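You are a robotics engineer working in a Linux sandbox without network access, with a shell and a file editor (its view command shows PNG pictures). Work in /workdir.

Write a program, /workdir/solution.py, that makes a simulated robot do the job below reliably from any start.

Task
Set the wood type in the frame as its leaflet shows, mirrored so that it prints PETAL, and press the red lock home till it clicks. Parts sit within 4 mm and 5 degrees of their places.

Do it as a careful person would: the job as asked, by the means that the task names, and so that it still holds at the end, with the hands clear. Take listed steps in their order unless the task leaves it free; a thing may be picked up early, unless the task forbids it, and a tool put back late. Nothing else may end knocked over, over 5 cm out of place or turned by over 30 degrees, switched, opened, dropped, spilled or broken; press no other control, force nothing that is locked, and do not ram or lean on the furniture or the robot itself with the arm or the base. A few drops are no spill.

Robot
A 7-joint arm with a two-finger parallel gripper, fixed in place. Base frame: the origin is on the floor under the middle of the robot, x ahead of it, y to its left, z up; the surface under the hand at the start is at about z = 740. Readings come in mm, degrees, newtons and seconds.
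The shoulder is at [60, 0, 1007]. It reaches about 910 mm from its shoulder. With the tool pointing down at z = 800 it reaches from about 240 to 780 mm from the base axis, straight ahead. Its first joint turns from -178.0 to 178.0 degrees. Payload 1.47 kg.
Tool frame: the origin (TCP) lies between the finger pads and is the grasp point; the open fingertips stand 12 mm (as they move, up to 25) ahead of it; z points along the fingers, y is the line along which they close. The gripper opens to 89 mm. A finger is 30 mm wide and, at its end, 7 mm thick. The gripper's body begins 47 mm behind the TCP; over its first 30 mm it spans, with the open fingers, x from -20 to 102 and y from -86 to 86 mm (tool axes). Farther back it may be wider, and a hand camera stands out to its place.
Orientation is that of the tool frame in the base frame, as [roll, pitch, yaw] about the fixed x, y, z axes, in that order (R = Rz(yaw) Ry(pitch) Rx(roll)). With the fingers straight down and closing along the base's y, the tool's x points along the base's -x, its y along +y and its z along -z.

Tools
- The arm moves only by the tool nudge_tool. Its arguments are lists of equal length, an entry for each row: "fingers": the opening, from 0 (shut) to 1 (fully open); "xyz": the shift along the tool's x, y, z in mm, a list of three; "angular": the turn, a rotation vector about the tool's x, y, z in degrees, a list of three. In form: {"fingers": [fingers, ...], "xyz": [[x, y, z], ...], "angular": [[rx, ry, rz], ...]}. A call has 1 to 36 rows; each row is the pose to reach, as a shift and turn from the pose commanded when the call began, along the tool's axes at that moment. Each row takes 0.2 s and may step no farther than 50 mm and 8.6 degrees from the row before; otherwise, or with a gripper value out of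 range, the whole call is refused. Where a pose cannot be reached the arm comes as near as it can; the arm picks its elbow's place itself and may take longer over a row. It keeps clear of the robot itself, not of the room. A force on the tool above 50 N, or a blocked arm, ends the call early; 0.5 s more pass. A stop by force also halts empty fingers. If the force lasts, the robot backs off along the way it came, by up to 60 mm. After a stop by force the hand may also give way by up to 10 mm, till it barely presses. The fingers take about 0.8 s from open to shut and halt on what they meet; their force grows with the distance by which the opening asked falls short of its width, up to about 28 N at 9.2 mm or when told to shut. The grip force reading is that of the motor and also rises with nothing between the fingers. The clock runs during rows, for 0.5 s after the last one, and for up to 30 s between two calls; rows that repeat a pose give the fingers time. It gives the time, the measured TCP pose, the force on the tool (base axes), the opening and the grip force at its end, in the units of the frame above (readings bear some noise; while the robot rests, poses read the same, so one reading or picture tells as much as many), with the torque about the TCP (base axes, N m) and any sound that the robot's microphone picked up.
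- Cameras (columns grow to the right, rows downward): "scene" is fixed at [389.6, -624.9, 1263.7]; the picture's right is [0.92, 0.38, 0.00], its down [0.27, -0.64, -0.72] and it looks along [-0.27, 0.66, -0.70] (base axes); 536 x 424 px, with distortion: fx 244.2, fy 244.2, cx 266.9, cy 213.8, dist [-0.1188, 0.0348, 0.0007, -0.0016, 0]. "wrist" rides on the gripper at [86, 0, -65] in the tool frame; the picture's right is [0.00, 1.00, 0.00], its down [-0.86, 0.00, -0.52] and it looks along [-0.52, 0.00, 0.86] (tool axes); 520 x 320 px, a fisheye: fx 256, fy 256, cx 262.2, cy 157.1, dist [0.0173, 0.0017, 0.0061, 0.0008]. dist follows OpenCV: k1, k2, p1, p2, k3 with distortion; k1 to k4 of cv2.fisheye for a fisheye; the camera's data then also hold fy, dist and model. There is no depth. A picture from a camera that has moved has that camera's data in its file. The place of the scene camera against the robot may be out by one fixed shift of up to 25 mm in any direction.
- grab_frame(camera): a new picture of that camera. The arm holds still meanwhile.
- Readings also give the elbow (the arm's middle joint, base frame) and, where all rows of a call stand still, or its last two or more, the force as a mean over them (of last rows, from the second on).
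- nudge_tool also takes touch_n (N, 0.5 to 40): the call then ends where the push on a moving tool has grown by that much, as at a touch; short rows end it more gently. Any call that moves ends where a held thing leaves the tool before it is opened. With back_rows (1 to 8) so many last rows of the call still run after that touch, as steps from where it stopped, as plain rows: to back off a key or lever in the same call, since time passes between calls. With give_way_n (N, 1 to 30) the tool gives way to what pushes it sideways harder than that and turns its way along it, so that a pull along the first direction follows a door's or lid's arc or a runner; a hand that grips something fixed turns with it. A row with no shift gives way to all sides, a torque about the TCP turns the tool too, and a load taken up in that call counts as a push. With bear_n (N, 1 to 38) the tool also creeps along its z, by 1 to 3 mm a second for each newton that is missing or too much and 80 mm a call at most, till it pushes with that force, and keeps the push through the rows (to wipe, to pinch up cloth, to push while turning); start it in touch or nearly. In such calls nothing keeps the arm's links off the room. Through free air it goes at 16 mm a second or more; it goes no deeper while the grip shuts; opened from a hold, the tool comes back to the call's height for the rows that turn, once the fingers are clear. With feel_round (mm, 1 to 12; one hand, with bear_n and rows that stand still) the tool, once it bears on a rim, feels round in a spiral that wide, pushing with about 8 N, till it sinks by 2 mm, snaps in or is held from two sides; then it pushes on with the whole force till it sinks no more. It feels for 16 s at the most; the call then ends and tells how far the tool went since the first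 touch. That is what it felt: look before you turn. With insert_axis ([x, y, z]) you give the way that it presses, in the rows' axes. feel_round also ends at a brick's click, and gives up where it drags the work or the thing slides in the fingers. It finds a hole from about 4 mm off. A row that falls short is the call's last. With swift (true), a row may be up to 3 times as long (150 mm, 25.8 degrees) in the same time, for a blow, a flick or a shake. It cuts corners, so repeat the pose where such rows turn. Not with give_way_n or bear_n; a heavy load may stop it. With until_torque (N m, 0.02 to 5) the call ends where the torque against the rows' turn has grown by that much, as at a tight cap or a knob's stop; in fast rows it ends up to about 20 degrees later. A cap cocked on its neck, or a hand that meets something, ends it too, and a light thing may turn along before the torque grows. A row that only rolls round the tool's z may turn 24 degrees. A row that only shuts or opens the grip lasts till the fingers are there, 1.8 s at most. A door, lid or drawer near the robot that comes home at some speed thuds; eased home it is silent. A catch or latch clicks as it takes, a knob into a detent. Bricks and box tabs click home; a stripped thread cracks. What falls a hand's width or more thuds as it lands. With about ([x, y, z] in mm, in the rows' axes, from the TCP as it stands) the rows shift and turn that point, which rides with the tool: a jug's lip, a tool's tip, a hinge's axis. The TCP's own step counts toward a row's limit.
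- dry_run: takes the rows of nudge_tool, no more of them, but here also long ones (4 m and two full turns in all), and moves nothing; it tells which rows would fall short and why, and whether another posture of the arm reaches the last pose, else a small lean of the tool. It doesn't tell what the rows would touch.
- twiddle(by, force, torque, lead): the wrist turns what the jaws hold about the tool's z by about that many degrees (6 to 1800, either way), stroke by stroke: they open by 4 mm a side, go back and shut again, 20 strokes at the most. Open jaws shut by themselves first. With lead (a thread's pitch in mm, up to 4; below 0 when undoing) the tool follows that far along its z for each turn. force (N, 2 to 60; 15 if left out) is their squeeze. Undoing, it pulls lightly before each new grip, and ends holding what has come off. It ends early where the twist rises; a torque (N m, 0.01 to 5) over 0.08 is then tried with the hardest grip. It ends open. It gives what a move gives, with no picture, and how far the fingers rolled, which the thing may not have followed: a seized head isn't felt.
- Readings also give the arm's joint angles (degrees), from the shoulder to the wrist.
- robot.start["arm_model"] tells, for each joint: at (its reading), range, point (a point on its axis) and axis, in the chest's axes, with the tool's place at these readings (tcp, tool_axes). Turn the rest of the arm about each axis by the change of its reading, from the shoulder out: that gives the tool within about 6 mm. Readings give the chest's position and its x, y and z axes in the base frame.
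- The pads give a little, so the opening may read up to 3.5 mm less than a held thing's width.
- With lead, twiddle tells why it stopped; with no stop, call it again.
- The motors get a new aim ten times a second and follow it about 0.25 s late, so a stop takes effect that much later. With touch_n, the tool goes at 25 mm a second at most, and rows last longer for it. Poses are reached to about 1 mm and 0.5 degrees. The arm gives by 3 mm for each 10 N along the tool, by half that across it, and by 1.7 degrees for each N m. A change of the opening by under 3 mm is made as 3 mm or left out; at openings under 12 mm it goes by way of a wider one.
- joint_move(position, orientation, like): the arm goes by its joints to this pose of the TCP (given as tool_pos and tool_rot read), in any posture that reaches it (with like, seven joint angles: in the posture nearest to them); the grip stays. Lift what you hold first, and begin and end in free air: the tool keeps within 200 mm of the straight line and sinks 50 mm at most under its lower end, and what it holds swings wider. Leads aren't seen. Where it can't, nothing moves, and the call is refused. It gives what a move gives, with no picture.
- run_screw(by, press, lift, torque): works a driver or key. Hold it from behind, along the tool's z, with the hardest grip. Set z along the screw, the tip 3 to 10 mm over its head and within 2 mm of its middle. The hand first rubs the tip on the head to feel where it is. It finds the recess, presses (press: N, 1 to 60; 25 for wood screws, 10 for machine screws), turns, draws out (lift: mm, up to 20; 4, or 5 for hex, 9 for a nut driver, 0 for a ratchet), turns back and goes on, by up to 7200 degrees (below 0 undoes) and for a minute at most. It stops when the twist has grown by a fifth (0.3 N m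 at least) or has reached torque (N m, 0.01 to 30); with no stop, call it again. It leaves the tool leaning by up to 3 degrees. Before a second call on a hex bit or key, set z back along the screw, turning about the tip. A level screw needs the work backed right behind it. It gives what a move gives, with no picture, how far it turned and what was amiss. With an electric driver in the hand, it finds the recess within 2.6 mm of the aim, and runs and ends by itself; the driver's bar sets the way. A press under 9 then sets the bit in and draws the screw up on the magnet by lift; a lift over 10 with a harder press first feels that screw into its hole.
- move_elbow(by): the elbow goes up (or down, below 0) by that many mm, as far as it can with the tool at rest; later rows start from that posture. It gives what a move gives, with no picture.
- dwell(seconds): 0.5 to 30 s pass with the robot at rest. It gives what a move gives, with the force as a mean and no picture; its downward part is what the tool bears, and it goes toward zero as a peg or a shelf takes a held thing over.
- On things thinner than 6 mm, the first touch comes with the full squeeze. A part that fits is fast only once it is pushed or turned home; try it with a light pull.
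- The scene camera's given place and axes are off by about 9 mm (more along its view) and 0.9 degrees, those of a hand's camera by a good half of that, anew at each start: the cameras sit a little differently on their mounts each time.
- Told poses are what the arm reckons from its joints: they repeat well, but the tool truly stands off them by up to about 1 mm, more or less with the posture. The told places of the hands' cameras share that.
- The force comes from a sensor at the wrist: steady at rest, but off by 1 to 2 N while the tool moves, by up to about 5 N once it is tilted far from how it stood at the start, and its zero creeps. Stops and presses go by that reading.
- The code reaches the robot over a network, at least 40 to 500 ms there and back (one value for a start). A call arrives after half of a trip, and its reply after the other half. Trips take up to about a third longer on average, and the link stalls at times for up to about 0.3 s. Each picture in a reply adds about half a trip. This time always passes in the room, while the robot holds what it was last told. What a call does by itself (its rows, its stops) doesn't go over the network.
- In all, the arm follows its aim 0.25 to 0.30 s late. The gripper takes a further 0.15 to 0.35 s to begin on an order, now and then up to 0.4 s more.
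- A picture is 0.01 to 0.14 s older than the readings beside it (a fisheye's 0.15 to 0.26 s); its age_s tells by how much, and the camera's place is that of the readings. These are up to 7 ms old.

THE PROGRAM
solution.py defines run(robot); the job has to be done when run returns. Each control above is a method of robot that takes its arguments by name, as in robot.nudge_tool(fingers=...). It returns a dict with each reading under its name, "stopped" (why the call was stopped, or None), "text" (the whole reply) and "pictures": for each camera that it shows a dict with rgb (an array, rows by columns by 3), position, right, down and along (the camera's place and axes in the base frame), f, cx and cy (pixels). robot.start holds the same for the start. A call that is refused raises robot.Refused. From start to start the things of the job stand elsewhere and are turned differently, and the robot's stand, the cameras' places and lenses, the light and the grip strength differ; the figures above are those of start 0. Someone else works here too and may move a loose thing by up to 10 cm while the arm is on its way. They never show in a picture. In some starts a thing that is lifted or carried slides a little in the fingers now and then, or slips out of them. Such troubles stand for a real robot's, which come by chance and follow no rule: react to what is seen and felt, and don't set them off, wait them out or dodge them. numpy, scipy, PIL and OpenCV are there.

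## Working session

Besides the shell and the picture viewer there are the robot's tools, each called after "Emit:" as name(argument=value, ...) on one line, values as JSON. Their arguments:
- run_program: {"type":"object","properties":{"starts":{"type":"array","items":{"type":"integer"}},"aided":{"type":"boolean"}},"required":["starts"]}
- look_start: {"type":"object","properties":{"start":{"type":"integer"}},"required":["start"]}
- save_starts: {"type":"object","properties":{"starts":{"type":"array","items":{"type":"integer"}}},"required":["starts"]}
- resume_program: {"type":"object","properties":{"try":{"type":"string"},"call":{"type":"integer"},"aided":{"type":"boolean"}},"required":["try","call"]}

Start 0 reads:
time_s: 0.0
tool_pos: [351.6, 267.8, 1000.6]
tool_rot: [180.0, 0.0, 180.0]
contact_force: [0.0, 0.0, 0.0]
ft_torque: [0.0, 0.0, 0.0]
gripper_width: 88.9
grip_force: 0.0
joint angles: [42.1, -15.3, 0.4, 127.3, 0.1, 68.1, -137.6]
elbow: [39.8, -17.9, 1303.0]
chest position: [0.1, 0.0, 1006.9]
chest axes: [[1.0, 0.0004, 0.0], [-0.0004, 1.0, 0.0], [0.0, 0.0, 1.0]]
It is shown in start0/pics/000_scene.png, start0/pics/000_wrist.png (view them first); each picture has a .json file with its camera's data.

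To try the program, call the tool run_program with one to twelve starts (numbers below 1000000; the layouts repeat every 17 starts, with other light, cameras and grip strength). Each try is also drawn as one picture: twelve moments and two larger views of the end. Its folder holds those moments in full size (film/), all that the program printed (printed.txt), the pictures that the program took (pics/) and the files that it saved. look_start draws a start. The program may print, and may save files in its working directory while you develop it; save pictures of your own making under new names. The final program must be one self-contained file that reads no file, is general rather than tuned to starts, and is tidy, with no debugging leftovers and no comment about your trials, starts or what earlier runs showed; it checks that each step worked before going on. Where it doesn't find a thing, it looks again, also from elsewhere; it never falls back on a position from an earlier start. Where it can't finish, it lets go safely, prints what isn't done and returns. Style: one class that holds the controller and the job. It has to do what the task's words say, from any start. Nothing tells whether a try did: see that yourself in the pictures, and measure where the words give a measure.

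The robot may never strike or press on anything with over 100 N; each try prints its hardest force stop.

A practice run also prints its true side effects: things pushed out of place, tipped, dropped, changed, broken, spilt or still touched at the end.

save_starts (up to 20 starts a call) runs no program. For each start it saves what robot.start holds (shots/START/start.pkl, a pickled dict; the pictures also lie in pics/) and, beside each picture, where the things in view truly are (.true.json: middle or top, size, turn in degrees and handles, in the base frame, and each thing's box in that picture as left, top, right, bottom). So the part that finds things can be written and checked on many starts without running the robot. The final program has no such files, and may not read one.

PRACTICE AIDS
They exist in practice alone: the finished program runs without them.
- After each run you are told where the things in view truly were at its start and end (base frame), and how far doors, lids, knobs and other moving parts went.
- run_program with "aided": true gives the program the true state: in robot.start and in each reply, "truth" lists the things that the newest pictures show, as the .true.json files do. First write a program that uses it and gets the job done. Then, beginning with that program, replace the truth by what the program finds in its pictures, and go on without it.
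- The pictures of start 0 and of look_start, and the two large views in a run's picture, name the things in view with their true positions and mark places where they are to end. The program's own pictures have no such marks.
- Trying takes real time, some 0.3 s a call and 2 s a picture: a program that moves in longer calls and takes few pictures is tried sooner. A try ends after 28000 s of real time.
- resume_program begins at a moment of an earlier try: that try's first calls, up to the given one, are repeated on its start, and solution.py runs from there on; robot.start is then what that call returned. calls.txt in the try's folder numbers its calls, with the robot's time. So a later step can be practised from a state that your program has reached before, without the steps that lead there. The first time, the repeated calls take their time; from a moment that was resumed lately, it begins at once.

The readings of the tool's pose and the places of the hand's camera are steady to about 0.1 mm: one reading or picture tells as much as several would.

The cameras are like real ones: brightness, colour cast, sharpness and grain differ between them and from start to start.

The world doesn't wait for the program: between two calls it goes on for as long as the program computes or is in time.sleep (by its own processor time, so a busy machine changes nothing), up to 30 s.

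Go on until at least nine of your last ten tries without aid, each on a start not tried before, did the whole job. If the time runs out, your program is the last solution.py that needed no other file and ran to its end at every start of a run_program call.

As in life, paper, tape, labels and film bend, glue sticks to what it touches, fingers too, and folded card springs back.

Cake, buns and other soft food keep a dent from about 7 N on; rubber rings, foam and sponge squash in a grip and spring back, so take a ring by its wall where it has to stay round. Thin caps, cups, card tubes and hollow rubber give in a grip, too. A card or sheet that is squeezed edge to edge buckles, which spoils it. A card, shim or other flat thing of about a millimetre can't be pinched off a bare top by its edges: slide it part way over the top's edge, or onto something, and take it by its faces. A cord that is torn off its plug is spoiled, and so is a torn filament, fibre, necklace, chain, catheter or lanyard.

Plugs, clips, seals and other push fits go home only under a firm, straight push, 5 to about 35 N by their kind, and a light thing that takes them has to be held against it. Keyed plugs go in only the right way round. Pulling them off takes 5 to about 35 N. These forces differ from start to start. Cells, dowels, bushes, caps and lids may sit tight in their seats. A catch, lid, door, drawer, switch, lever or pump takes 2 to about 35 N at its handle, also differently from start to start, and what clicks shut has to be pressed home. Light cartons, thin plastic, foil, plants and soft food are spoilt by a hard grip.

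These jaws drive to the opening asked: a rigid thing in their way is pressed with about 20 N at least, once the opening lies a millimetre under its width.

```bash
cd /workdir; ls -laR . | head -50; cat start0/pics/*.json; nproc; python3 -c "import cv2, scipy, numpy; print(cv2.__version__, scipy.__version__, numpy.__version__)"
```

```text
.:
total 16
drwxr-xr-x  4 agent agent 4096 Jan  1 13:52 .
drwxr-xr-x 22 root  root  4096 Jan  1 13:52 ..
drwxr-xr-x  2 agent agent 4096 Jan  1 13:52 pics
drwxr-xr-x  3 agent agent 4096 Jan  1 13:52 start0

./pics:
total 8
drwxr-xr-x 2 agent agent 4096 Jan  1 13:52 .
drwxr-xr-x 4 agent agent 4096 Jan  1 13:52 ..

./start0:
total 12
drwxr-xr-x 3 agent agent 4096 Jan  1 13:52 .
drwxr-xr-x 4 agent agent 4096 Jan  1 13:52 ..
drwxr-xr-x 2 agent agent 4096 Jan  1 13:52 pics

./start0/pics:
total 596
drwxr-xr-x 2 agent agent   4096 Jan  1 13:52 .
drwxr-xr-x 3 agent agent   4096 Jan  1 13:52 ..
-rw-r--r-- 1 agent agent    275 Jan  1  1970 000_scene.json
-rw-r--r-- 1 agent agent 374310 Jan  1  1970 000_scene.png
-rw-r--r-- 1 agent agent    268 Jan  1  1970 000_wrist.json
-rw-r--r-- 1 agent agent 214373 Jan  1  1970 000_wrist.png
{"position": [389.6, -624.9, 1263.7], "right": [0.9245, 0.3812, 0.0], "down": [0.2651, -0.6429, -0.7186], "along": [-0.2739, 0.6643, -0.6954], "f": 244.2, "cx": 266.9, "cy": 213.8, "fy": 244.2, "dist": [-0.1188, 0.0348, 0.0007, -0.0016, 0], "model": "radial", "age_s": 0.035}{"position": [265.5, 266.9, 1065.0], "right": [-0.0012, 1.0, 0.0006], "down": [0.8559, 0.0007, 0.5172], "along": [0.5172, 0.0012, -0.8559], "f": 256.0, "cx": 262.2, "cy": 157.1, "fy": 256.0, "dist": [0.0173, 0.0017, 0.0061, 0.0008], "model": "fisheye", "age_s": 0.194}2
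4.12.0 1.16.1 2.3.5
```

View /workdir/start0/pics/000_scene.png

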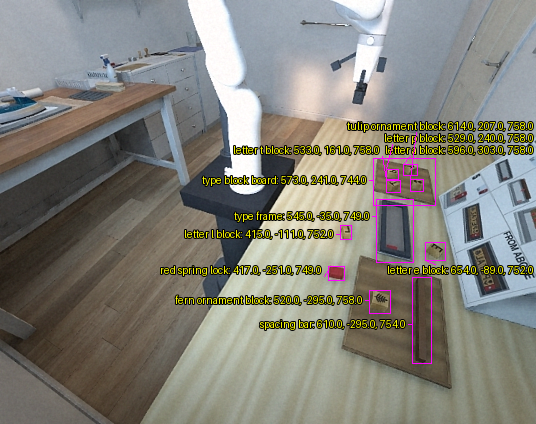

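View /workdir/start0/pics/000_wrist.png

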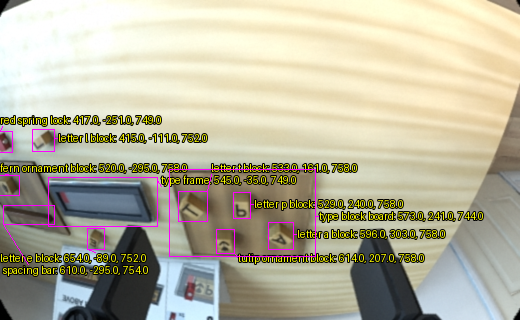

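Emit:
save_starts(starts=[0,1,2,3,4,5,6,7,8,9,10,11,12,13,14,15,16])

```text
shots/0: start.pkl, pics/000_scene.true.json, pics/000_wrist.true.json
shots/1: start.pkl, pics/000_scene.true.json, pics/000_wrist.true.json
shots/2: start.pkl, pics/000_scene.true.json, pics/000_wrist.true.json
shots/3: start.pkl, pics/000_scene.true.json, pics/000_wrist.true.json
shots/4: start.pkl, pics/000_scene.true.json, pics/000_wrist.true.json
shots/5: start.pkl, pics/000_scene.true.json, pics/000_wrist.true.json
shots/6: start.pkl, pics/000_scene.true.json, pics/000_wrist.true.json
shots/7: start.pkl, pics/000_scene.true.json, pics/000_wrist.true.json
shots/8: start.pkl, pics/000_scene.true.json, pics/000_wrist.true.json
shots/9: start.pkl, pics/000_scene.true.json, pics/000_wrist.true.json
shots/10: start.pkl, pics/000_scene.true.json, pics/000_wrist.true.json
shots/11: start.pkl, pics/000_scene.true.json, pics/000_wrist.true.json
shots/12: start.pkl, pics/000_scene.true.json, pics/000_wrist.true.json
shots/13: start.pkl, pics/000_scene.true.json, pics/000_wrist.true.json
shots/14: start.pkl, pics/000_scene.true.json, pics/000_wrist.true.json
shots/15: start.pkl, pics/000_scene.true.json, pics/000_wrist.true.json
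shots/16: start.pkl, pics/000_scene.true.json, pics/000_wrist.true.json
```

Emit:
look_start(start=1)

```text
time_s: 0.0
tool_pos: [386.4, 141.1, 1066.2]
tool_rot: [-180.0, 0.0, 180.0]
contact_force: [0.0, 0.0, 0.0]
ft_torque: [0.0, 0.0, 0.0]
gripper_width: 88.8
grip_force: 0.1
joint angles: [73.8, -32.6, -37.9, 123.1, -19.5, 84.0, -137.4]
elbow: [57.0, -127.0, 1276.0]
chest position: [-0.2, 0.0, 1007.1]
chest axes: [[1.0, 0.0004, 0.0], [-0.0004, 1.0, 0.0], [0.0, 0.0, 1.0]]
pictures: runs/002_start1/pics/000_scene.png, runs/002_start1/pics/000_wrist.png
```

```bash
cd /workdir; ls -R shots/0 runs; cat shots/0/pics/000_scene.true.json; echo; cat shots/0/pics/000_wrist.true.json; python3 -c "
import pickle
d=pickle.load(open('shots/0/start.pkl','rb'))
for k,v in d.items():
    if k!='pictures': print(k, v)
for k,v in d['pictures'].items():
    print(k,{a:(b if a!='rgb' else b.shape) for a,b in v.items()})
"
```

```text
runs:
002_start1

runs/002_start1:
pics

runs/002_start1/pics:
000_scene.json
000_scene.png
000_wrist.json
000_wrist.png

shots/0:
pics
start.pkl

shots/0/pics:
000_scene.json
000_scene.png
000_scene.true.json
000_wrist.json
000_wrist.png
000_wrist.true.json
{"time_s": 0.0, "things": [{"name": "type frame", "centre": [545.0, -35.0, 749.0], "size": [223.0, 90.0, 18.0], "yaw": -88.0, "tilt": 0, "foot_top_z": [740.0, 758.0], "box": [376, 199, 413, 262]}, {"name": "fern ornament block", "centre": [520.0, -295.0, 758.0], "size": [30.0, 34.0, 23.0], "yaw": -90.0, "tilt": 0, "foot_top_z": [746.0, 769.0], "box": [369, 290, 390, 313]}, {"name": "letter l block", "centre": [415.0, -111.0, 752.0], "size": [19.0, 34.0, 23.0], "yaw": 21.0, "tilt": 0, "foot_top_z": [740.0, 763.0], "box": [340, 225, 351, 239]}, {"name": "letter a block", "centre": [596.0, 303.0, 758.0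], "size": [27.0, 34.0, 23.0], "yaw": -45.0, "tilt": 0, "foot_top_z": [746.0, 769.0], "box": [403, 164, 417, 175]}, {"name": "letter t block", "centre": [533.0, 161.0, 758.0], "size": [24.0, 34.0, 23.0], "yaw": 137.0, "tilt": 0, "foot_top_z": [746.0, 769.0], "box": [386, 180, 400, 192]}, {"name": "letter e block", "centre": [654.0, -89.0, 752.0], "size": [20.0, 34.0, 23.0], "yaw": 59.0, "tilt": 0, "foot_top_z": [740.0, 763.0], "box": [425, 242, 445, 260]}, {"name": "letter p block", "centre": [529.0, 240.0, 758.0], "size": [22.0, 34.0, 23.0], "yaw": -89.0, "tilt": 0, "foot_top_z": [746.0, 769.0], "box": [386, 169, 398, 179]}, {"name": "tulip ornament block", "centre": [614.0, 207.0, 758.0], "size": [26.0, 34.0, 23.0], "yaw": -89.0, "tilt": 0, "foot_top_z": [746.0, 769.0], "box": [410, 179, 423, 191]}, {"name": "spacing bar", "centre": [610.0, -295.0, 754.0], "size": [188.0, 14.0, 16.0], "yaw": -90.0, "tilt": 0, "foot_top_z": [746.0, 762.0], "box": [412, 277, 431, 363]}, {"name": "red spring lock", "centre": [417.0, -251.0, 749.0], "size": [18.0, 34.0, 22.0], "yaw": -81.0, "tilt": 90, "foot_top_z": [740.0, 758.0], "box": [328, 266, 344, 280]}, {"name": "type block board", "centre": [573.0, 241.0, 744.0], "size": [220.0, 200.0, 9.0], "yaw": -89.0, "tilt": 0, "foot_top_z": [740.0, 749.0], "box": [373, 158, 435, 205]}]}
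{"time_s": 0.0, "things": [{"name": "type frame", "centre": [545.0, -35.0, 749.0], "size": [223.0, 90.0, 18.0], "yaw": -88.0, "tilt": 0, "foot_top_z": [740.0, 758.0], "box": [48, 177, 157, 226]}, {"name": "fern ornament block", "centre": [520.0, -295.0, 758.0], "size": [30.0, 34.0, 23.0], "yaw": -90.0, "tilt": 0, "foot_top_z": [746.0, 769.0], "box": [-2, 175, 19, 195]}, {"name": "letter l block", "centre": [415.0, -111.0, 752.0], "size": [19.0, 34.0, 23.0], "yaw": 21.0, "tilt": 0, "foot_top_z": [740.0, 763.0], "box": [32, 129, 54, 151]}, {"name": "letter a block", "centre": [596.0, 303.0, 758.0], "size": [27.0, 34.0, 23.0], "yaw": -45.0, "tilt": 0, "foot_top_z": [746.0, 769.0], "box": [268, 222, 293, 249]}, {"name": "letter t block", "centre": [533.0, 161.0, 758.0], "size": [24.0, 34.0, 23.0], "yaw": 137.0, "tilt": 0, "foot_top_z": [746.0, 769.0], "box": [178, 191, 207, 221]}, {"name": "letter e block", "centre": [654.0, -89.0, 752.0], "size": [20.0, 34.0, 23.0], "yaw": 59.0, "tilt": 0, "foot_top_z": [740.0, 763.0], "box": [87, 228, 104, 249]}, {"name": "letter p block", "centre": [529.0, 240.0, 758.0], "size": [22.0, 34.0, 23.0], "yaw": -89.0, "tilt": 0, "foot_top_z": [746.0, 769.0], "box": [233, 192, 250, 218]}, {"name": "tulip ornament block", "centre": [614.0, 207.0, 758.0], "size": [26.0, 34.0, 23.0], "yaw": -89.0, "tilt": 0, "foot_top_z": [746.0, 769.0], "box": [216, 229, 234, 253]}, {"name": "spacing bar", "centre": [610.0, -295.0, 754.0], "size": [188.0, 14.0, 16.0], "yaw": -90.0, "tilt": 0, "foot_top_z": [746.0, 762.0], "box": [3, 205, 54, 224]}, {"name": "red spring lock", "centre": [417.0, -251.0, 749.0], "size": [18.0, 34.0, 22.0], "yaw": -81.0, "tilt": 90, "foot_top_z": [740.0, 758.0], "box": [-7, 131, 12, 152]}, {"name": "type block board", "centre": [573.0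, 241.0, 744.0], "size": [220.0, 200.0, 9.0], "yaw": -89.0, "tilt": 0, "foot_top_z": [740.0, 749.0], "box": [169, 169, 315, 256]}]}stopped None
text time_s: 0.0
tool_pos: [351.6, 267.8, 1000.6]
tool_rot: [180.0, 0.0, 180.0]
contact_force: [0.0, 0.0, 0.0]
ft_torque: [0.0, 0.0, 0.0]
gripper_width: 88.9
grip_force: 0.0
joint angles: [42.1, -15.3, 0.4, 127.3, 0.1, 68.1, -137.6]
elbow: [39.8, -17.9, 1303.0]
chest position: [0.1, 0.0, 1006.9]
chest axes: [[1.0, 0.0004, 0.0], [-0.0004, 1.0, 0.0], [0.0, 0.0, 1.0]]
time_s 0.0
tool_pos [351.6, 267.8, 1000.6]
tool_rot [180.0, 0.0, 180.0]
contact_force [0.0, 0.0, 0.0]
ft_torque [0.0, 0.0, 0.0]
gripper_width 88.9
grip_force 0.0
joint angles [42.1, -15.3, 0.4, 127.3, 0.1, 68.1, -137.6]
elbow [39.8, -17.9, 1303.0]
chest position [0.1, 0.0, 1006.9]
chest axes [[1.0, 0.0004, 0.0], [-0.0004, 1.0, 0.0], [0.0, 0.0, 1.0]]
arm_model {'at': [42.06, -15.35, 0.43, 127.27, 0.14, 68.07, -137.6], 'range': [[-175.0, 175.0], [-116.0, 118.0], [-175.0, 175.0], [-3.0, 181.0], [-175.0, 175.0], [-95.0, 178.0], [-175.0, 175.0]], 'point': [[60.0, 0.0, 0.0], [60.0, 0.0, 0.0], [2.4, -51.9, 282.6], [39.8, -17.7, 296.4], [295.5, 216.3, 240.4], [295.5, 216.3, 240.4], [351.6, 267.6, 143.4]], 'axis': [[0.0, 0.0, 1.0], [-0.6699, 0.7424, 0.0], [-0.1965, -0.1773, 0.9643], [-0.6753, 0.7375, -0.002], [0.6847, 0.6259, -0.3734], [-0.6746, 0.7381, 0.0003], [-0.0002, 0.0002, -1.0]], 'slides': [False, False, False, False, False, False, False], 'tcp': [351.6, 267.6, -6.4], 'tool_axes': [[-1.0, -0.0004, 0.0002], [-0.0004, 1.0, 0.0002], [-0.0002, 0.0002, -1.0]]}
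scene {'position': array([ 389.6, -624.9, 1263.7]), 'right': array([0.9245, 0.3812, 0.    ]), 'down': array([ 0.2651, -0.6429, -0.7186]), 'along': array([-0.2739,  0.6643, -0.6954]), 'f': 244.2, 'cx': 266.9, 'cy': 213.8, 'fy': 244.2, 'dist': array([-0.1188,  0.0348,  0.0007, -0.0016,  0.    ]), 'model': 'radial', 'age_s': 0.035, 'rgb': (424, 536, 3)}
wrist {'position': array([ 265.5,  266.9, 1065. ]), 'right': array([-1.2e-03,  1.0e+00,  6.0e-04]), 'down': array([8.559e-01, 7.000e-04, 5.172e-01]), 'along': array([ 0.5172,  0.0012, -0.8559]), 'f': 256.0, 'cx': 262.2, 'cy': 157.1, 'fy': 256.0, 'dist': array([0.0173, 0.0017, 0.0061, 0.0008]), 'model': 'fisheye', 'age_s': 0.194, 'rgb': (320, 520, 3)}
```

View /workdir/runs/002_start1/pics/000_scene.png

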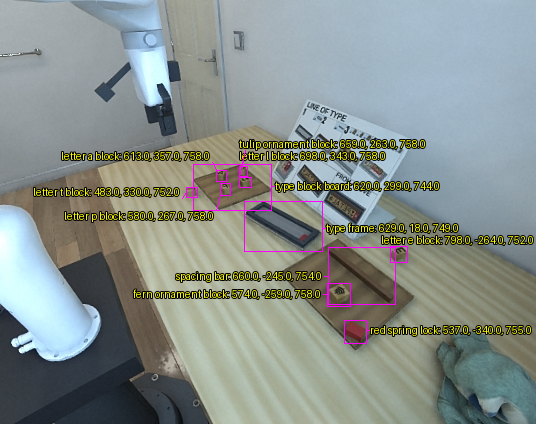

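```bash
cd /workdir; cat > tab.py <<'E'
import json,pickle,sys,numpy as np,cv2
ims=[];ws=[]
for s in range(17):
    d=pickle.load(open(f'shots/{s}/start.pkl','rb'))
    T={}
    for c in('scene','wrist'):
        for t in json.load(open(f'shots/{s}/pics/000_{c}.true.json'))['things']: T[t['name']]=t
    print('start',s,d['tool_pos'],d['tool_rot'],d['joint angles'],d['chest position'],d['arm_model']['point'][0],'scene',d['pictures']['scene']['position'],d['pictures']['scene']['rgb'].shape,d['pictures']['scene']['f'],d['pictures']['wrist']['rgb'].shape,d['pictures']['wrist']['f'])
    for n in sorted(T):
        t=T[n];print('   %-22s'%n,t['centre'],t['size'],t['yaw'],t['tilt'],t['foot_top_z'],{k:v for k,v in t.items() if k not in('name','centre','size','yaw','tilt','foot_top_z','box')})
    ims.append(cv2.resize(d['pictures']['scene']['rgb'][:,:,::-1],(536,424)));ws.append(cv2.resize(d['pictures']['wrist']['rgb'][:,:,::-1],(520,320)))
ims.append(ims[0]*0);ws.append(ws[0]*0)
for k in range(2):
    cv2.imwrite(f'pics/m_scene{k}.png',np.vstack([np.hstack(ims[k*9+i*3:k*9+i*3+3]) for i in range(3)]))
    cv2.imwrite(f'pics/m_wrist{k}.png',np.vstack([np.hstack(ws[k*9+i*3:k*9+i*3+3]) for i in range(3)]))
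E
python3 tab.py
```

```text
start 0 [351.6, 267.8, 1000.6] [180.0, 0.0, 180.0] [42.1, -15.3, 0.4, 127.3, 0.1, 68.1, -137.6] [0.1, 0.0, 1006.9] [60.0, 0.0, 0.0] scene [ 389.6 -624.9 1263.7] (424, 536, 3) 244.2 (320, 520, 3) 256.0
   fern ornament block    [520.0, -295.0, 758.0] [30.0, 34.0, 23.0] -90.0 0 [746.0, 769.0] {}
   letter a block         [596.0, 303.0, 758.0] [27.0, 34.0, 23.0] -45.0 0 [746.0, 769.0] {}
   letter e block         [654.0, -89.0, 752.0] [20.0, 34.0, 23.0] 59.0 0 [740.0, 763.0] {}
   letter l block         [415.0, -111.0, 752.0] [19.0, 34.0, 23.0] 21.0 0 [740.0, 763.0] {}
   letter p block         [529.0, 240.0, 758.0] [22.0, 34.0, 23.0] -89.0 0 [746.0, 769.0] {}
   letter t block         [533.0, 161.0, 758.0] [24.0, 34.0, 23.0] 137.0 0 [746.0, 769.0] {}
   red spring lock        [417.0, -251.0, 749.0] [18.0, 34.0, 22.0] -81.0 90 [740.0, 758.0] {}
   spacing bar            [610.0, -295.0, 754.0] [188.0, 14.0, 16.0] -90.0 0 [746.0, 762.0] {}
   tulip ornament block   [614.0, 207.0, 758.0] [26.0, 34.0, 23.0] -89.0 0 [746.0, 769.0] {}
   type block board       [573.0, 241.0, 744.0] [220.0, 200.0, 9.0] -89.0 0 [740.0, 749.0] {}
   type frame             [545.0, -35.0, 749.0] [223.0, 90.0, 18.0] -88.0 0 [740.0, 758.0] {}
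start 1 [386.4, 141.1, 1066.2] [-180.0, 0.0, 180.0] [73.8, -32.6, -37.9, 123.1, -19.5, 84.0, -137.4] [-0.2, 0.0, 1007.1] [60.0, 0.0, 0.0] scene [ 237.2 -475.2 1267.2] (424, 536, 3) 278.8 (320, 520, 3) 256.0
   fern ornament block    [574.0, -259.0, 758.0] [30.0, 34.0, 23.0] 81.0 0 [746.0, 769.0] {}
   letter a block         [613.0, 357.0, 758.0] [27.0, 34.0, 23.0] -47.0 0 [746.0, 769.0] {}
   letter e block         [798.0, -264.0, 752.0] [20.0, 34.0, 23.0] 76.0 0 [740.0, 763.0] {}
   letter l block         [698.0, 343.0, 758.0] [19.0, 34.0, 23.0] -45.0 0 [746.0, 769.0] {}
   letter p block         [580.0, 267.0, 758.0] [22.0, 34.0, 23.0] -10.0 0 [746.0, 769.0] {}
   letter t block         [483.0, 330.0, 752.0] [24.0, 34.0, 23.0] -113.0 0 [740.0, 763.0] {}
   red spring lock        [537.0, -340.0, 755.0] [18.0, 34.0, 22.0] -154.0 90 [746.0, 764.0] {}
   spacing bar            [660.0, -245.0, 754.0] [188.0, 14.0, 16.0] -90.0 0 [746.0, 762.0] {}
   tulip ornament block   [659.0, 263.0, 758.0] [26.0, 34.0, 23.0] -92.0 0 [746.0, 769.0] {}
   type block board       [620.0, 299.0, 744.0] [220.0, 200.0, 9.0] -92.0 0 [740.0, 749.0] {}
   type frame             [629.0, 18.0, 749.0] [223.0, 90.0, 18.0] -78.0 0 [740.0, 758.0] {}
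start 2 [451.9, 99.7, 1043.5] [-180.0, 0.0, -180.0] [94.7, -39.9, -60.0, 117.2, -33.8, 86.2, -135.8] [0.0, -0.0, 1006.9] [60.0, 0.0, 0.0] scene [  68.2  474.9 1268.5] (424, 536, 3) 296.8 (320, 520, 3) 256.0
   fern ornament block    [570.0, -295.0, 758.0] [30.0, 34.0, 23.0] -90.0 0 [746.0, 769.0] {}
   letter a block         [625.0, 268.0, 758.0] [27.0, 34.0, 23.0] 141.0 0 [746.0, 769.0] {}
   letter e block         [552.0, -201.0, 758.0] [20.0, 34.0, 23.0] 117.0 0 [746.0, 769.0] {}
   letter l block         [493.0, 418.0, 752.0] [19.0, 34.0, 23.0] 65.0 0 [740.0, 763.0] {}
   letter p block         [593.0, 199.0, 758.0] [22.0, 34.0, 23.0] 96.0 0 [746.0, 769.0] {}
   letter t block         [421.0, 115.0, 752.0] [24.0, 34.0, 23.0] -11.0 0 [740.0, 763.0] {}
   red spring lock        [598.0, -488.0, 749.0] [18.0, 34.0, 22.0] 30.0 90 [740.0, 758.0] {}
   spacing bar            [660.0, -295.0, 754.0] [188.0, 14.0, 16.0] -90.0 0 [746.0, 762.0] {}
   tulip ornament block   [655.0, 190.0, 758.0] [26.0, 34.0, 23.0] -90.0 0 [746.0, 769.0] {}
   type block board       [615.0, 225.0, 744.0] [220.0, 200.0, 9.0] -90.0 0 [740.0, 749.0] {}
   type frame             [583.0, -36.0, 749.0] [223.0, 90.0, 18.0] 135.0 0 [740.0, 758.0] {}
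start 3 [399.1, 171.7, 993.5] [-179.9, 0.0, -180.0] [68.6, -23.2, -36.6, 130.6, -14.6, 69.1, -140.4] [0.2, 0.0, 1006.9] [60.0, 0.0, 0.0] scene [  78.5 -629.5 1276.1] (424, 536, 3) 256.3 (320, 520, 3) 256.0
   fern ornament block    [573.0, -260.0, 758.0] [30.0, 34.0, 23.0] -90.0 0 [746.0, 769.0] {}
   letter a block         [606.0, 359.0, 758.0] [27.0, 34.0, 23.0] -87.0 0 [746.0, 769.0] {}
   letter e block         [744.0, -249.0, 752.0] [20.0, 34.0, 23.0] -52.0 0 [740.0, 763.0] {}
   letter l block         [678.0, -121.0, 752.0] [19.0, 34.0, 23.0] -4.0 0 [740.0, 763.0] {}
   letter p block         [568.0, 286.0, 758.0] [22.0, 34.0, 23.0] -87.0 0 [746.0, 769.0] {}
   letter t block         [807.0, 302.0, 752.0] [24.0, 34.0, 23.0] -28.0 0 [740.0, 763.0] {}
   red spring lock        [365.0, -246.0, 749.0] [18.0, 34.0, 22.0] -168.0 90 [740.0, 758.0] {}
   spacing bar            [663.0, -260.0, 754.0] [188.0, 14.0, 16.0] -90.0 0 [746.0, 762.0] {}
   tulip ornament block   [629.0, 250.0, 758.0] [26.0, 34.0, 23.0] -132.0 0 [746.0, 769.0] {}
   type block board       [602.0, 289.0, 744.0] [220.0, 200.0, 9.0] -87.0 0 [740.0, 749.0] {}
   type frame             [590.0, 32.0, 749.0] [223.0, 90.0, 18.0] -29.0 0 [740.0, 758.0] {}
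start 4 [435.5, -308.5, 1012.2] [-179.9, 0.0, -179.9] [-45.0, 1.7, 5.7, 107.6, -0.2, 70.7, 140.7] [0.1, 0.2, 1007.0] [60.0, 0.0, 0.0] scene [  75.4  636.1 1425.8] (424, 536, 3) 237.4 (320, 520, 3) 256.0
   fern ornament block    [578.0, -283.0, 758.0] [30.0, 34.0, 23.0] -77.0 0 [746.0, 769.0] {}Traceback (most recent call last):
  File "/workdir/tab.py", line 10, in <module>
    t=T[n];print('   %-22s'%n,t['centre'],t['size'],t['yaw'],t['tilt'],t['foot_top_z'],{k:v for k,v in t.items() if k not in('name','centre','size','yaw','tilt','foot_top_z','box')})
                                          ~^^^^^^^^
KeyError: 'size'
```

View /workdir/pics/m_scene0.png

```text
The path /workdir/pics/m_scene0.png does not exist. Please provide a valid path.
```

View /workdir/pics/m_scene1.png

```text
The path /workdir/pics/m_scene1.png does not exist. Please provide a valid path.
```

```bash
cd /workdir; python3 - <<'E'
s=open('tab.py').read()
s=s.replace("""t=T[n];print('   %-22s'%n,t['centre'],t['size'],t['yaw'],t['tilt'],t['foot_top_z'],""","""t=T[n];print('   %-8s'%n[:8],*[[int(a) for a in t.get('centre',[])],t.get('yaw'),t.get('tilt') or ''],""").replace("for s in range(17):","for s in range(17):")
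open('tab.py','w').write(s)
E
python3 tab.py | sed 's/ {}//' | awk '/^start/{print "";print;next}{printf "%s;",$0}' | tr -s ' '
```

```text
start 0 [351.6, 267.8, 1000.6] [180.0, 0.0, 180.0] [42.1, -15.3, 0.4, 127.3, 0.1, 68.1, -137.6] [0.1, 0.0, 1006.9] [60.0, 0.0, 0.0] scene [ 389.6 -624.9 1263.7] (424, 536, 3) 244.2 (320, 520, 3) 256.0
 fern orn [520, -295, 758] -90.0 ; letter a [596, 303, 758] -45.0 ; letter e [654, -89, 752] 59.0 ; letter l [415, -111, 752] 21.0 ; letter p [529, 240, 758] -89.0 ; letter t [533, 161, 758] 137.0 ; red spri [417, -251, 749] -81.0 90; spacing [610, -295, 754] -90.0 ; tulip or [614, 207, 758] -89.0 ; type blo [573, 241, 744] -89.0 ; type fra [545, -35, 749] -88.0 ;
start 1 [386.4, 141.1, 1066.2] [-180.0, 0.0, 180.0] [73.8, -32.6, -37.9, 123.1, -19.5, 84.0, -137.4] [-0.2, 0.0, 1007.1] [60.0, 0.0, 0.0] scene [ 237.2 -475.2 1267.2] (424, 536, 3) 278.8 (320, 520, 3) 256.0
 fern orn [574, -259, 758] 81.0 ; letter a [613, 357, 758] -47.0 ; letter e [798, -264, 752] 76.0 ; letter l [698, 343, 758] -45.0 ; letter p [580, 267, 758] -10.0 ; letter t [483, 330, 752] -113.0 ; red spri [537, -340, 755] -154.0 90; spacing [660, -245, 754] -90.0 ; tulip or [659, 263, 758] -92.0 ; type blo [620, 299, 744] -92.0 ; type fra [629, 18, 749] -78.0 ;
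start 2 [451.9, 99.7, 1043.5] [-180.0, 0.0, -180.0] [94.7, -39.9, -60.0, 117.2, -33.8, 86.2, -135.8] [0.0, -0.0, 1006.9] [60.0, 0.0, 0.0] scene [ 68.2 474.9 1268.5] (424, 536, 3) 296.8 (320, 520, 3) 256.0
 fern orn [570, -295, 758] -90.0 ; letter a [625, 268, 758] 141.0 ; letter e [552, -201, 758] 117.0 ; letter l [493, 418, 752] 65.0 ; letter p [593, 199, 758] 96.0 ; letter t [421, 115, 752] -11.0 ; red spri [598, -488, 749] 30.0 90; spacing [660, -295, 754] -90.0 ; tulip or [655, 190, 758] -90.0 ; type blo [615, 225, 744] -90.0 ; type fra [583, -36, 749] 135.0 ;
start 3 [399.1, 171.7, 993.5] [-179.9, 0.0, -180.0] [68.6, -23.2, -36.6, 130.6, -14.6, 69.1, -140.4] [0.2, 0.0, 1006.9] [60.0, 0.0, 0.0] scene [ 78.5 -629.5 1276.1] (424, 536, 3) 256.3 (320, 520, 3) 256.0
 fern orn [573, -260, 758] -90.0 ; letter a [606, 359, 758] -87.0 ; letter e [744, -249, 752] -52.0 ; letter l [678, -121, 752] -4.0 ; letter p [568, 286, 758] -87.0 ; letter t [807, 302, 752] -28.0 ; red spri [365, -246, 749] -168.0 90; spacing [663, -260, 754] -90.0 ; tulip or [629, 250, 758] -132.0 ; type blo [602, 289, 744] -87.0 ; type fra [590, 32, 749] -29.0 ;
start 4 [435.5, -308.5, 1012.2] [-179.9, 0.0, -179.9] [-45.0, 1.7, 5.7, 107.6, -0.2, 70.7, 140.7] [0.1, 0.2, 1007.0] [60.0, 0.0, 0.0] scene [ 75.4 636.1 1425.8] (424, 536, 3) 237.4 (320, 520, 3) 256.0
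 fern orn [578, -283, 758] -77.0 ; green t- [626, -612, 772] None {'corners': [[527.0, -682.0, 744.0], [575.0, -713.0, 744.0], [744.0, -564.0, 748.0], [670.0, -513.0, 742.0]], 'top_z': 851.0, 'own_corners': [[631.0, -691.0, 741.0], [622.0, -619.0, 741.0], [724.0, -562.0, 741.0], [549.0, -667.0, 741.0]], 'lies_open': 0.2, 'neck': [648.0, -528.0, 745.0]}; letter a [601, 305, 758] 31.0 ; letter e [471, -132, 752] 41.0 ; letter l [784, 268, 752] -33.0 ; letter p [570, 225, 758] -90.0 ; letter t [652, 411, 752] -106.0 ; red spri [445, -417, 749] -149.0 90; spacing [660, -295, 754] -90.0 ; tulip or [642, 197, 758] 47.0 ; type fra [623, -22, 749] 78.0 ; type loc [615, -295, 744] -90.0 ;
start 5 [462.2, -267.6, 998.4] [-180.0, 0.0, 180.0] [-32.1, 1.4, -1.5, 110.0, 0.0, 68.5, 146.3] [0.0, 0.1, 1007.0] [60.0, 0.0, 0.0] scene [ 81.5 635.8 1274.7] (424, 536, 3) 233.5 (320, 520, 3) 256.0
 fern orn [516, -270, 758] 84.0 ; green t- [576, -612, 772] None {'corners': [[476.0, -683.0, 744.0], [525.0, -713.0, 744.0], [693.0, -565.0, 748.0], [620.0, -513.0, 742.0]], 'top_z': 851.0, 'own_corners': [[580.0, -691.0, 741.0], [572.0, -619.0, 741.0], [674.0, -563.0, 741.0], [499.0, -667.0, 741.0]], 'lies_open': 0.2, 'neck': [598.0, -528.0, 745.0]}; letter a [548, 279, 758] 167.0 ; letter e [488, -214, 758] -19.0 ; letter l [643, 143, 758] -23.0 ; letter p [520, 225, 758] -90.0 ; letter t [471, 401, 752] -19.0 ; red spri [505, -480, 749] -24.0 90; spacing [610, -295, 754] -90.0 ; tulip or [605, 190, 758] -90.0 ; type fra [558, -33, 749] 128.0 ; type loc [565, -295, 744] -90.0 ;
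start 6 [459.8, 52.6, 1019.0] [180.0, 0.0, -180.0] [90.8, -44.6, -62.3, 120.5, -38.6, 85.4, -139.1] [-0.1, 0.0, 1007.2] [60.0, 0.0, 0.0] scene [ 228.1 -619.3 1269.5] (424, 536, 3) 301.2 (320, 520, 3) 256.0
 fern orn [711, -271, 758] -135.0 ; letter a [780, 296, 758] 108.0 ; letter e [716, 40, 752] -162.0 ; letter l [635, 169, 759] -90.0 6; letter p [670, 225, 758] -90.0 ; letter t [563, 101, 752] 79.0 ; red spri [584, -287, 749] 118.0 90; spacing [760, -295, 754] -90.0 ; tulip or [755, 190, 758] -90.0 ; type blo [715, 225, 744] -90.0 ; type fra [666, -76, 749] 13.0 ;
start 7 [414.7, 336.6, 1017.0] [180.0, 0.0, -180.0] [41.8, 2.1, 1.7, 106.2, -0.1, 71.6, -136.5] [0.0, 0.0, 1007.1] [60.0, 0.0, 0.0] scene [ 239.6 -622.8 1272.5] (424, 536, 3) 313.5 (320, 520, 3) 256.0
 fern orn [663, -329, 758] 30.0 ; letter a [681, 220, 758] 175.0 ; letter e [506, -155, 752] -114.0 ; letter l [602, 214, 758] -10.0 ; letter p [654, 157, 758] 60.0 ; letter t [597, 321, 752] -140.0 ; red spri [540, -298, 749] 56.0 90; spacing [710, -345, 754] -90.0 ; tulip or [711, 140, 758] -95.0 ; type blo [674, 178, 744] -95.0 ; type fra [661, -82, 749] -85.0 ;
start 8 [374.2, 380.2, 1068.0] [-180.0, 0.1, -179.9] [49.5, 2.7, 1.0, 97.1, -0.2, 80.1, -129.6] [-0.0, -0.0, 1006.9] [60.0, 0.0, 0.0] scene [ 64.4 -616.7 1279.6] (424, 536, 3) 222.0 (320, 520, 3) 256.0
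 fern orn [622, -277, 758] -10.0 ; letter a [710, 294, 758] -68.0 ; letter e [721, -142, 752] 137.0 ; letter l [706, 163, 758] -104.0 ; letter p [646, 216, 758] -5.0 ; letter t [548, 199, 757] 127.0 18; red spri [629, -460, 749] 80.0 90; spacing [663, -298, 754] 88.0 ; tulip or [701, 207, 758] -85.0 ; type fra [618, -18, 749] -155.0 ;
start 9 [372.3, -122.4, 1078.7] [-180.0, 0.0, -180.0] [-93.0, -48.9, 45.3, 122.4, 32.6, 95.5, 124.1] [-0.1, -0.0, 1007.2] [60.0, 0.0, 0.0] scene [ 241.3 479.2 1426.6] (424, 536, 3) 267.2 (320, 520, 3) 256.0
 fern orn [520, -245, 758] -90.0 ; letter a [590, 357, 758] 83.0 ; letter e [401, -70, 752] 152.0 ; letter l [331, 216, 752] -7.0 ; letter p [520, 275, 758] -90.0 ; letter t [782, 257, 752] -147.0 ; red spri [611, -417, 749] 173.0 90; spacing [610, -245, 754] -90.0 ; tulip or [571, 236, 758] 93.0 ; type fra [544, 14, 749] -75.0 ; type loc [565, -245, 744] -90.0 ;
start 10 [375.7, 152.8, 1041.7] [180.0, -0.1, 179.9] [61.1, -29.1, -28.1, 128.3, -13.5, 78.1, -141.0] [0.0, 0.0, 1007.1] [60.0, 0.0, 0.0] scene [ 71.9 626.2 1270.4] (424, 536, 3) 250.2 (320, 520, 3) 256.0
 fern orn [616, -202, 758] -27.0 ; letter a [678, 288, 758] 1.0 ; letter e [457, -121, 752] -163.0 ; letter l [541, -65, 752] -171.0 ; letter p [647, 239, 758] 91.0 ; letter t [593, 466, 752] 83.0 ; red spri [669, -337, 755] -101.0 90; spacing [710, -245, 754] -90.0 ; tulip or [700, 237, 758] -88.0 ; type blo [658, 270, 744] -88.0 ; type fra [670, 14, 749] -83.0 ;
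start 11 [377.5, 104.8, 1075.4] [180.0, 0.0, -179.9] [67.4, -36.7, -35.0, 124.6, -20.1, 87.0, -140.9] [0.0, -0.0, 1007.1] [60.0, 0.0, 0.0] scene [ 244.7 635. 1265.7] (424, 536, 3) 235.2 (320, 520, 3) 256.0
 fern orn [620, -295, 758] -90.0 ; letter a [681, 289, 758] 65.0 ; letter e [395, -116, 752] -22.0 ; letter l [763, 65, 752] -64.0 ; letter p [620, 225, 758] -90.0 ; letter t [462, 350, 752] 57.0 ; red spri [660, -475, 749] -88.0 90; spacing [714, -312, 754] -109.0 ; tulip or [671, 199, 758] 157.0 ; type fra [619, -32, 749] -77.0 ;
start 12 [454.0, -198.1, 1018.8] [-179.9, 0.1, -179.8] [-44.5, -7.5, 16.8, 116.3, 2.2, 70.8, 151.3] [0.0, 0.1, 1007.1] [60.0, 0.0, 0.0] scene [ 70.2 483.8 1422.5] (424, 536, 3) 293.1 (320, 520, 3) 256.0
 fern orn [520, -245, 758] -90.0 ; letter a [609, 301, 758] -146.0 ; letter e [559, -186, 758] -26.0 ; letter l [356, 226, 752] 56.0 ; letter p [553, 262, 758] -177.0 ; letter t [386, 411, 752] 129.0 ; red spri [568, -335, 755] 0.0 90; spacing [610, -245, 754] -90.0 ; tulip or [605, 240, 758] -90.0 ; type fra [544, -14, 749] -177.0 ; type loc [565, -245, 744] -90.0 ;
start 13 [424.1, -275.7, 1047.5] [-180.0, -0.1, -179.9] [-39.6, -4.4, 2.4, 108.6, 0.1, 75.9, 142.7] [-0.1, 0.0, 1007.2] [60.0, 0.0, 0.0] scene [ 70.8 -629. 1266.5] (424, 536, 3) 303.8 (320, 520, 3) 256.0
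 fern orn [515, -203, 758] 89.0 ; green t- [576, -562, 772] None {'corners': [[477.0, -632.0, 744.0], [525.0, -663.0, 744.0], [694.0, -514.0, 748.0], [620.0, -463.0, 742.0]], 'top_z': 851.0, 'own_corners': [[581.0, -641.0, 741.0], [572.0, -569.0, 741.0], [674.0, -512.0, 741.0], [499.0, -617.0, 741.0]], 'lies_open': 0.2, 'neck': [598.0, -478.0, 745.0]}; letter a [608, 343, 758] -93.0 ; letter e [501, -157, 758] -121.0 ; letter l [355, 173, 752] 113.0 ; letter p [519, 299, 758] 105.0 ; letter t [420, 387, 752] 34.0 ; red spri [547, -418, 749] 26.0 90; spacing [610, -245, 754] -90.0 ; tulip or [573, 235, 758] 72.0 ; type fra [602, 17, 749] -85.0 ; type loc [565, -245, 744] -90.0 ;
start 14 [462.8, -5.2, 992.9] [-180.0, 0.0, -179.9] [84.7, 63.2, -116.5, 122.0, 53.4, 95.7, 134.3] [-0.0, -0.0, 1007.0] [60.0, 0.0, 0.0] scene [ 60.2 -623.4 1425.3] (424, 536, 3) 309.4 (320, 520, 3) 256.0
 fern orn [520, -245, 758] -90.0 ; letter a [631, 334, 758] -40.0 ; letter e [746, -290, 752] 18.0 ; letter l [405, 417, 752] 153.0 ; letter p [520, 275, 758] -90.0 ; letter t [508, 104, 752] -110.0 ; red spri [309, -287, 749] -122.0 90; spacing [610, -245, 754] -90.0 ; tulip or [599, 270, 758] 134.0 ; type blo [565, 275, 744] -90.0 ; type fra [600, 17, 749] -95.0 ; type loc [565, -245, 744] -90.0 ; type set [794, 69, 873] -91.0 ;
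start 15 [415.1, -334.1, 1041.5] [180.0, 0.0, 180.0] [-40.7, 1.6, -2.6, 102.9, 0.1, 75.6, 136.7] [0.0, -0.1, 1007.0] [60.0, 0.0, 0.0] scene [ 62.9 473.1 1266.8] (424, 536, 3) 267.7 (320, 520, 3) 256.0
 fern orn [524, -350, 758] 167.0 ; letter a [634, 136, 758] 25.0 ; letter e [370, 1, 752] -89.0 ; letter l [737, 123, 752] 48.0 ; letter p [520, 125, 758] -90.0 ; letter t [424, 71, 752] -57.0 ; red spri [338, -352, 749] -2.0 90; spacing [610, -395, 754] -90.0 ; tulip or [578, 76, 758] 28.0 ; type fra [578, -133, 749] -91.0 ; type loc [565, -395, 744] -90.0 ;
start 16 [453.0, -95.3, 997.0] [179.9, -0.1, -179.9] [-100.9, -50.4, 64.7, 122.6, 44.3, 86.3, 128.7] [-0.0, -0.1, 1007.0] [60.0, 0.0, 0.0] scene [ 69.5 -477.5 1426.7] (424, 536, 3) 255.5 (320, 520, 3) 256.0
 fern orn [521, -365, 758] -143.0 ; letter a [576, 267, 758] -90.0 ; letter e [549, 29, 752] -92.0 ; letter l [557, 117, 758] 38.0 ; letter p [521, 194, 758] -76.0 ; letter t [403, 55, 752] 118.0 ; red spri [426, -317, 749] -18.0 90; spacing [610, -345, 754] -90.0 ; tulip or [605, 140, 758] -90.0 ; type blo [565, 175, 744] -90.0 ; type fra [527, -107, 749] 35.0 ; type loc [565, -345, 744] -90.0 ; type set [799, -120, 873] -84.0 ;
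```

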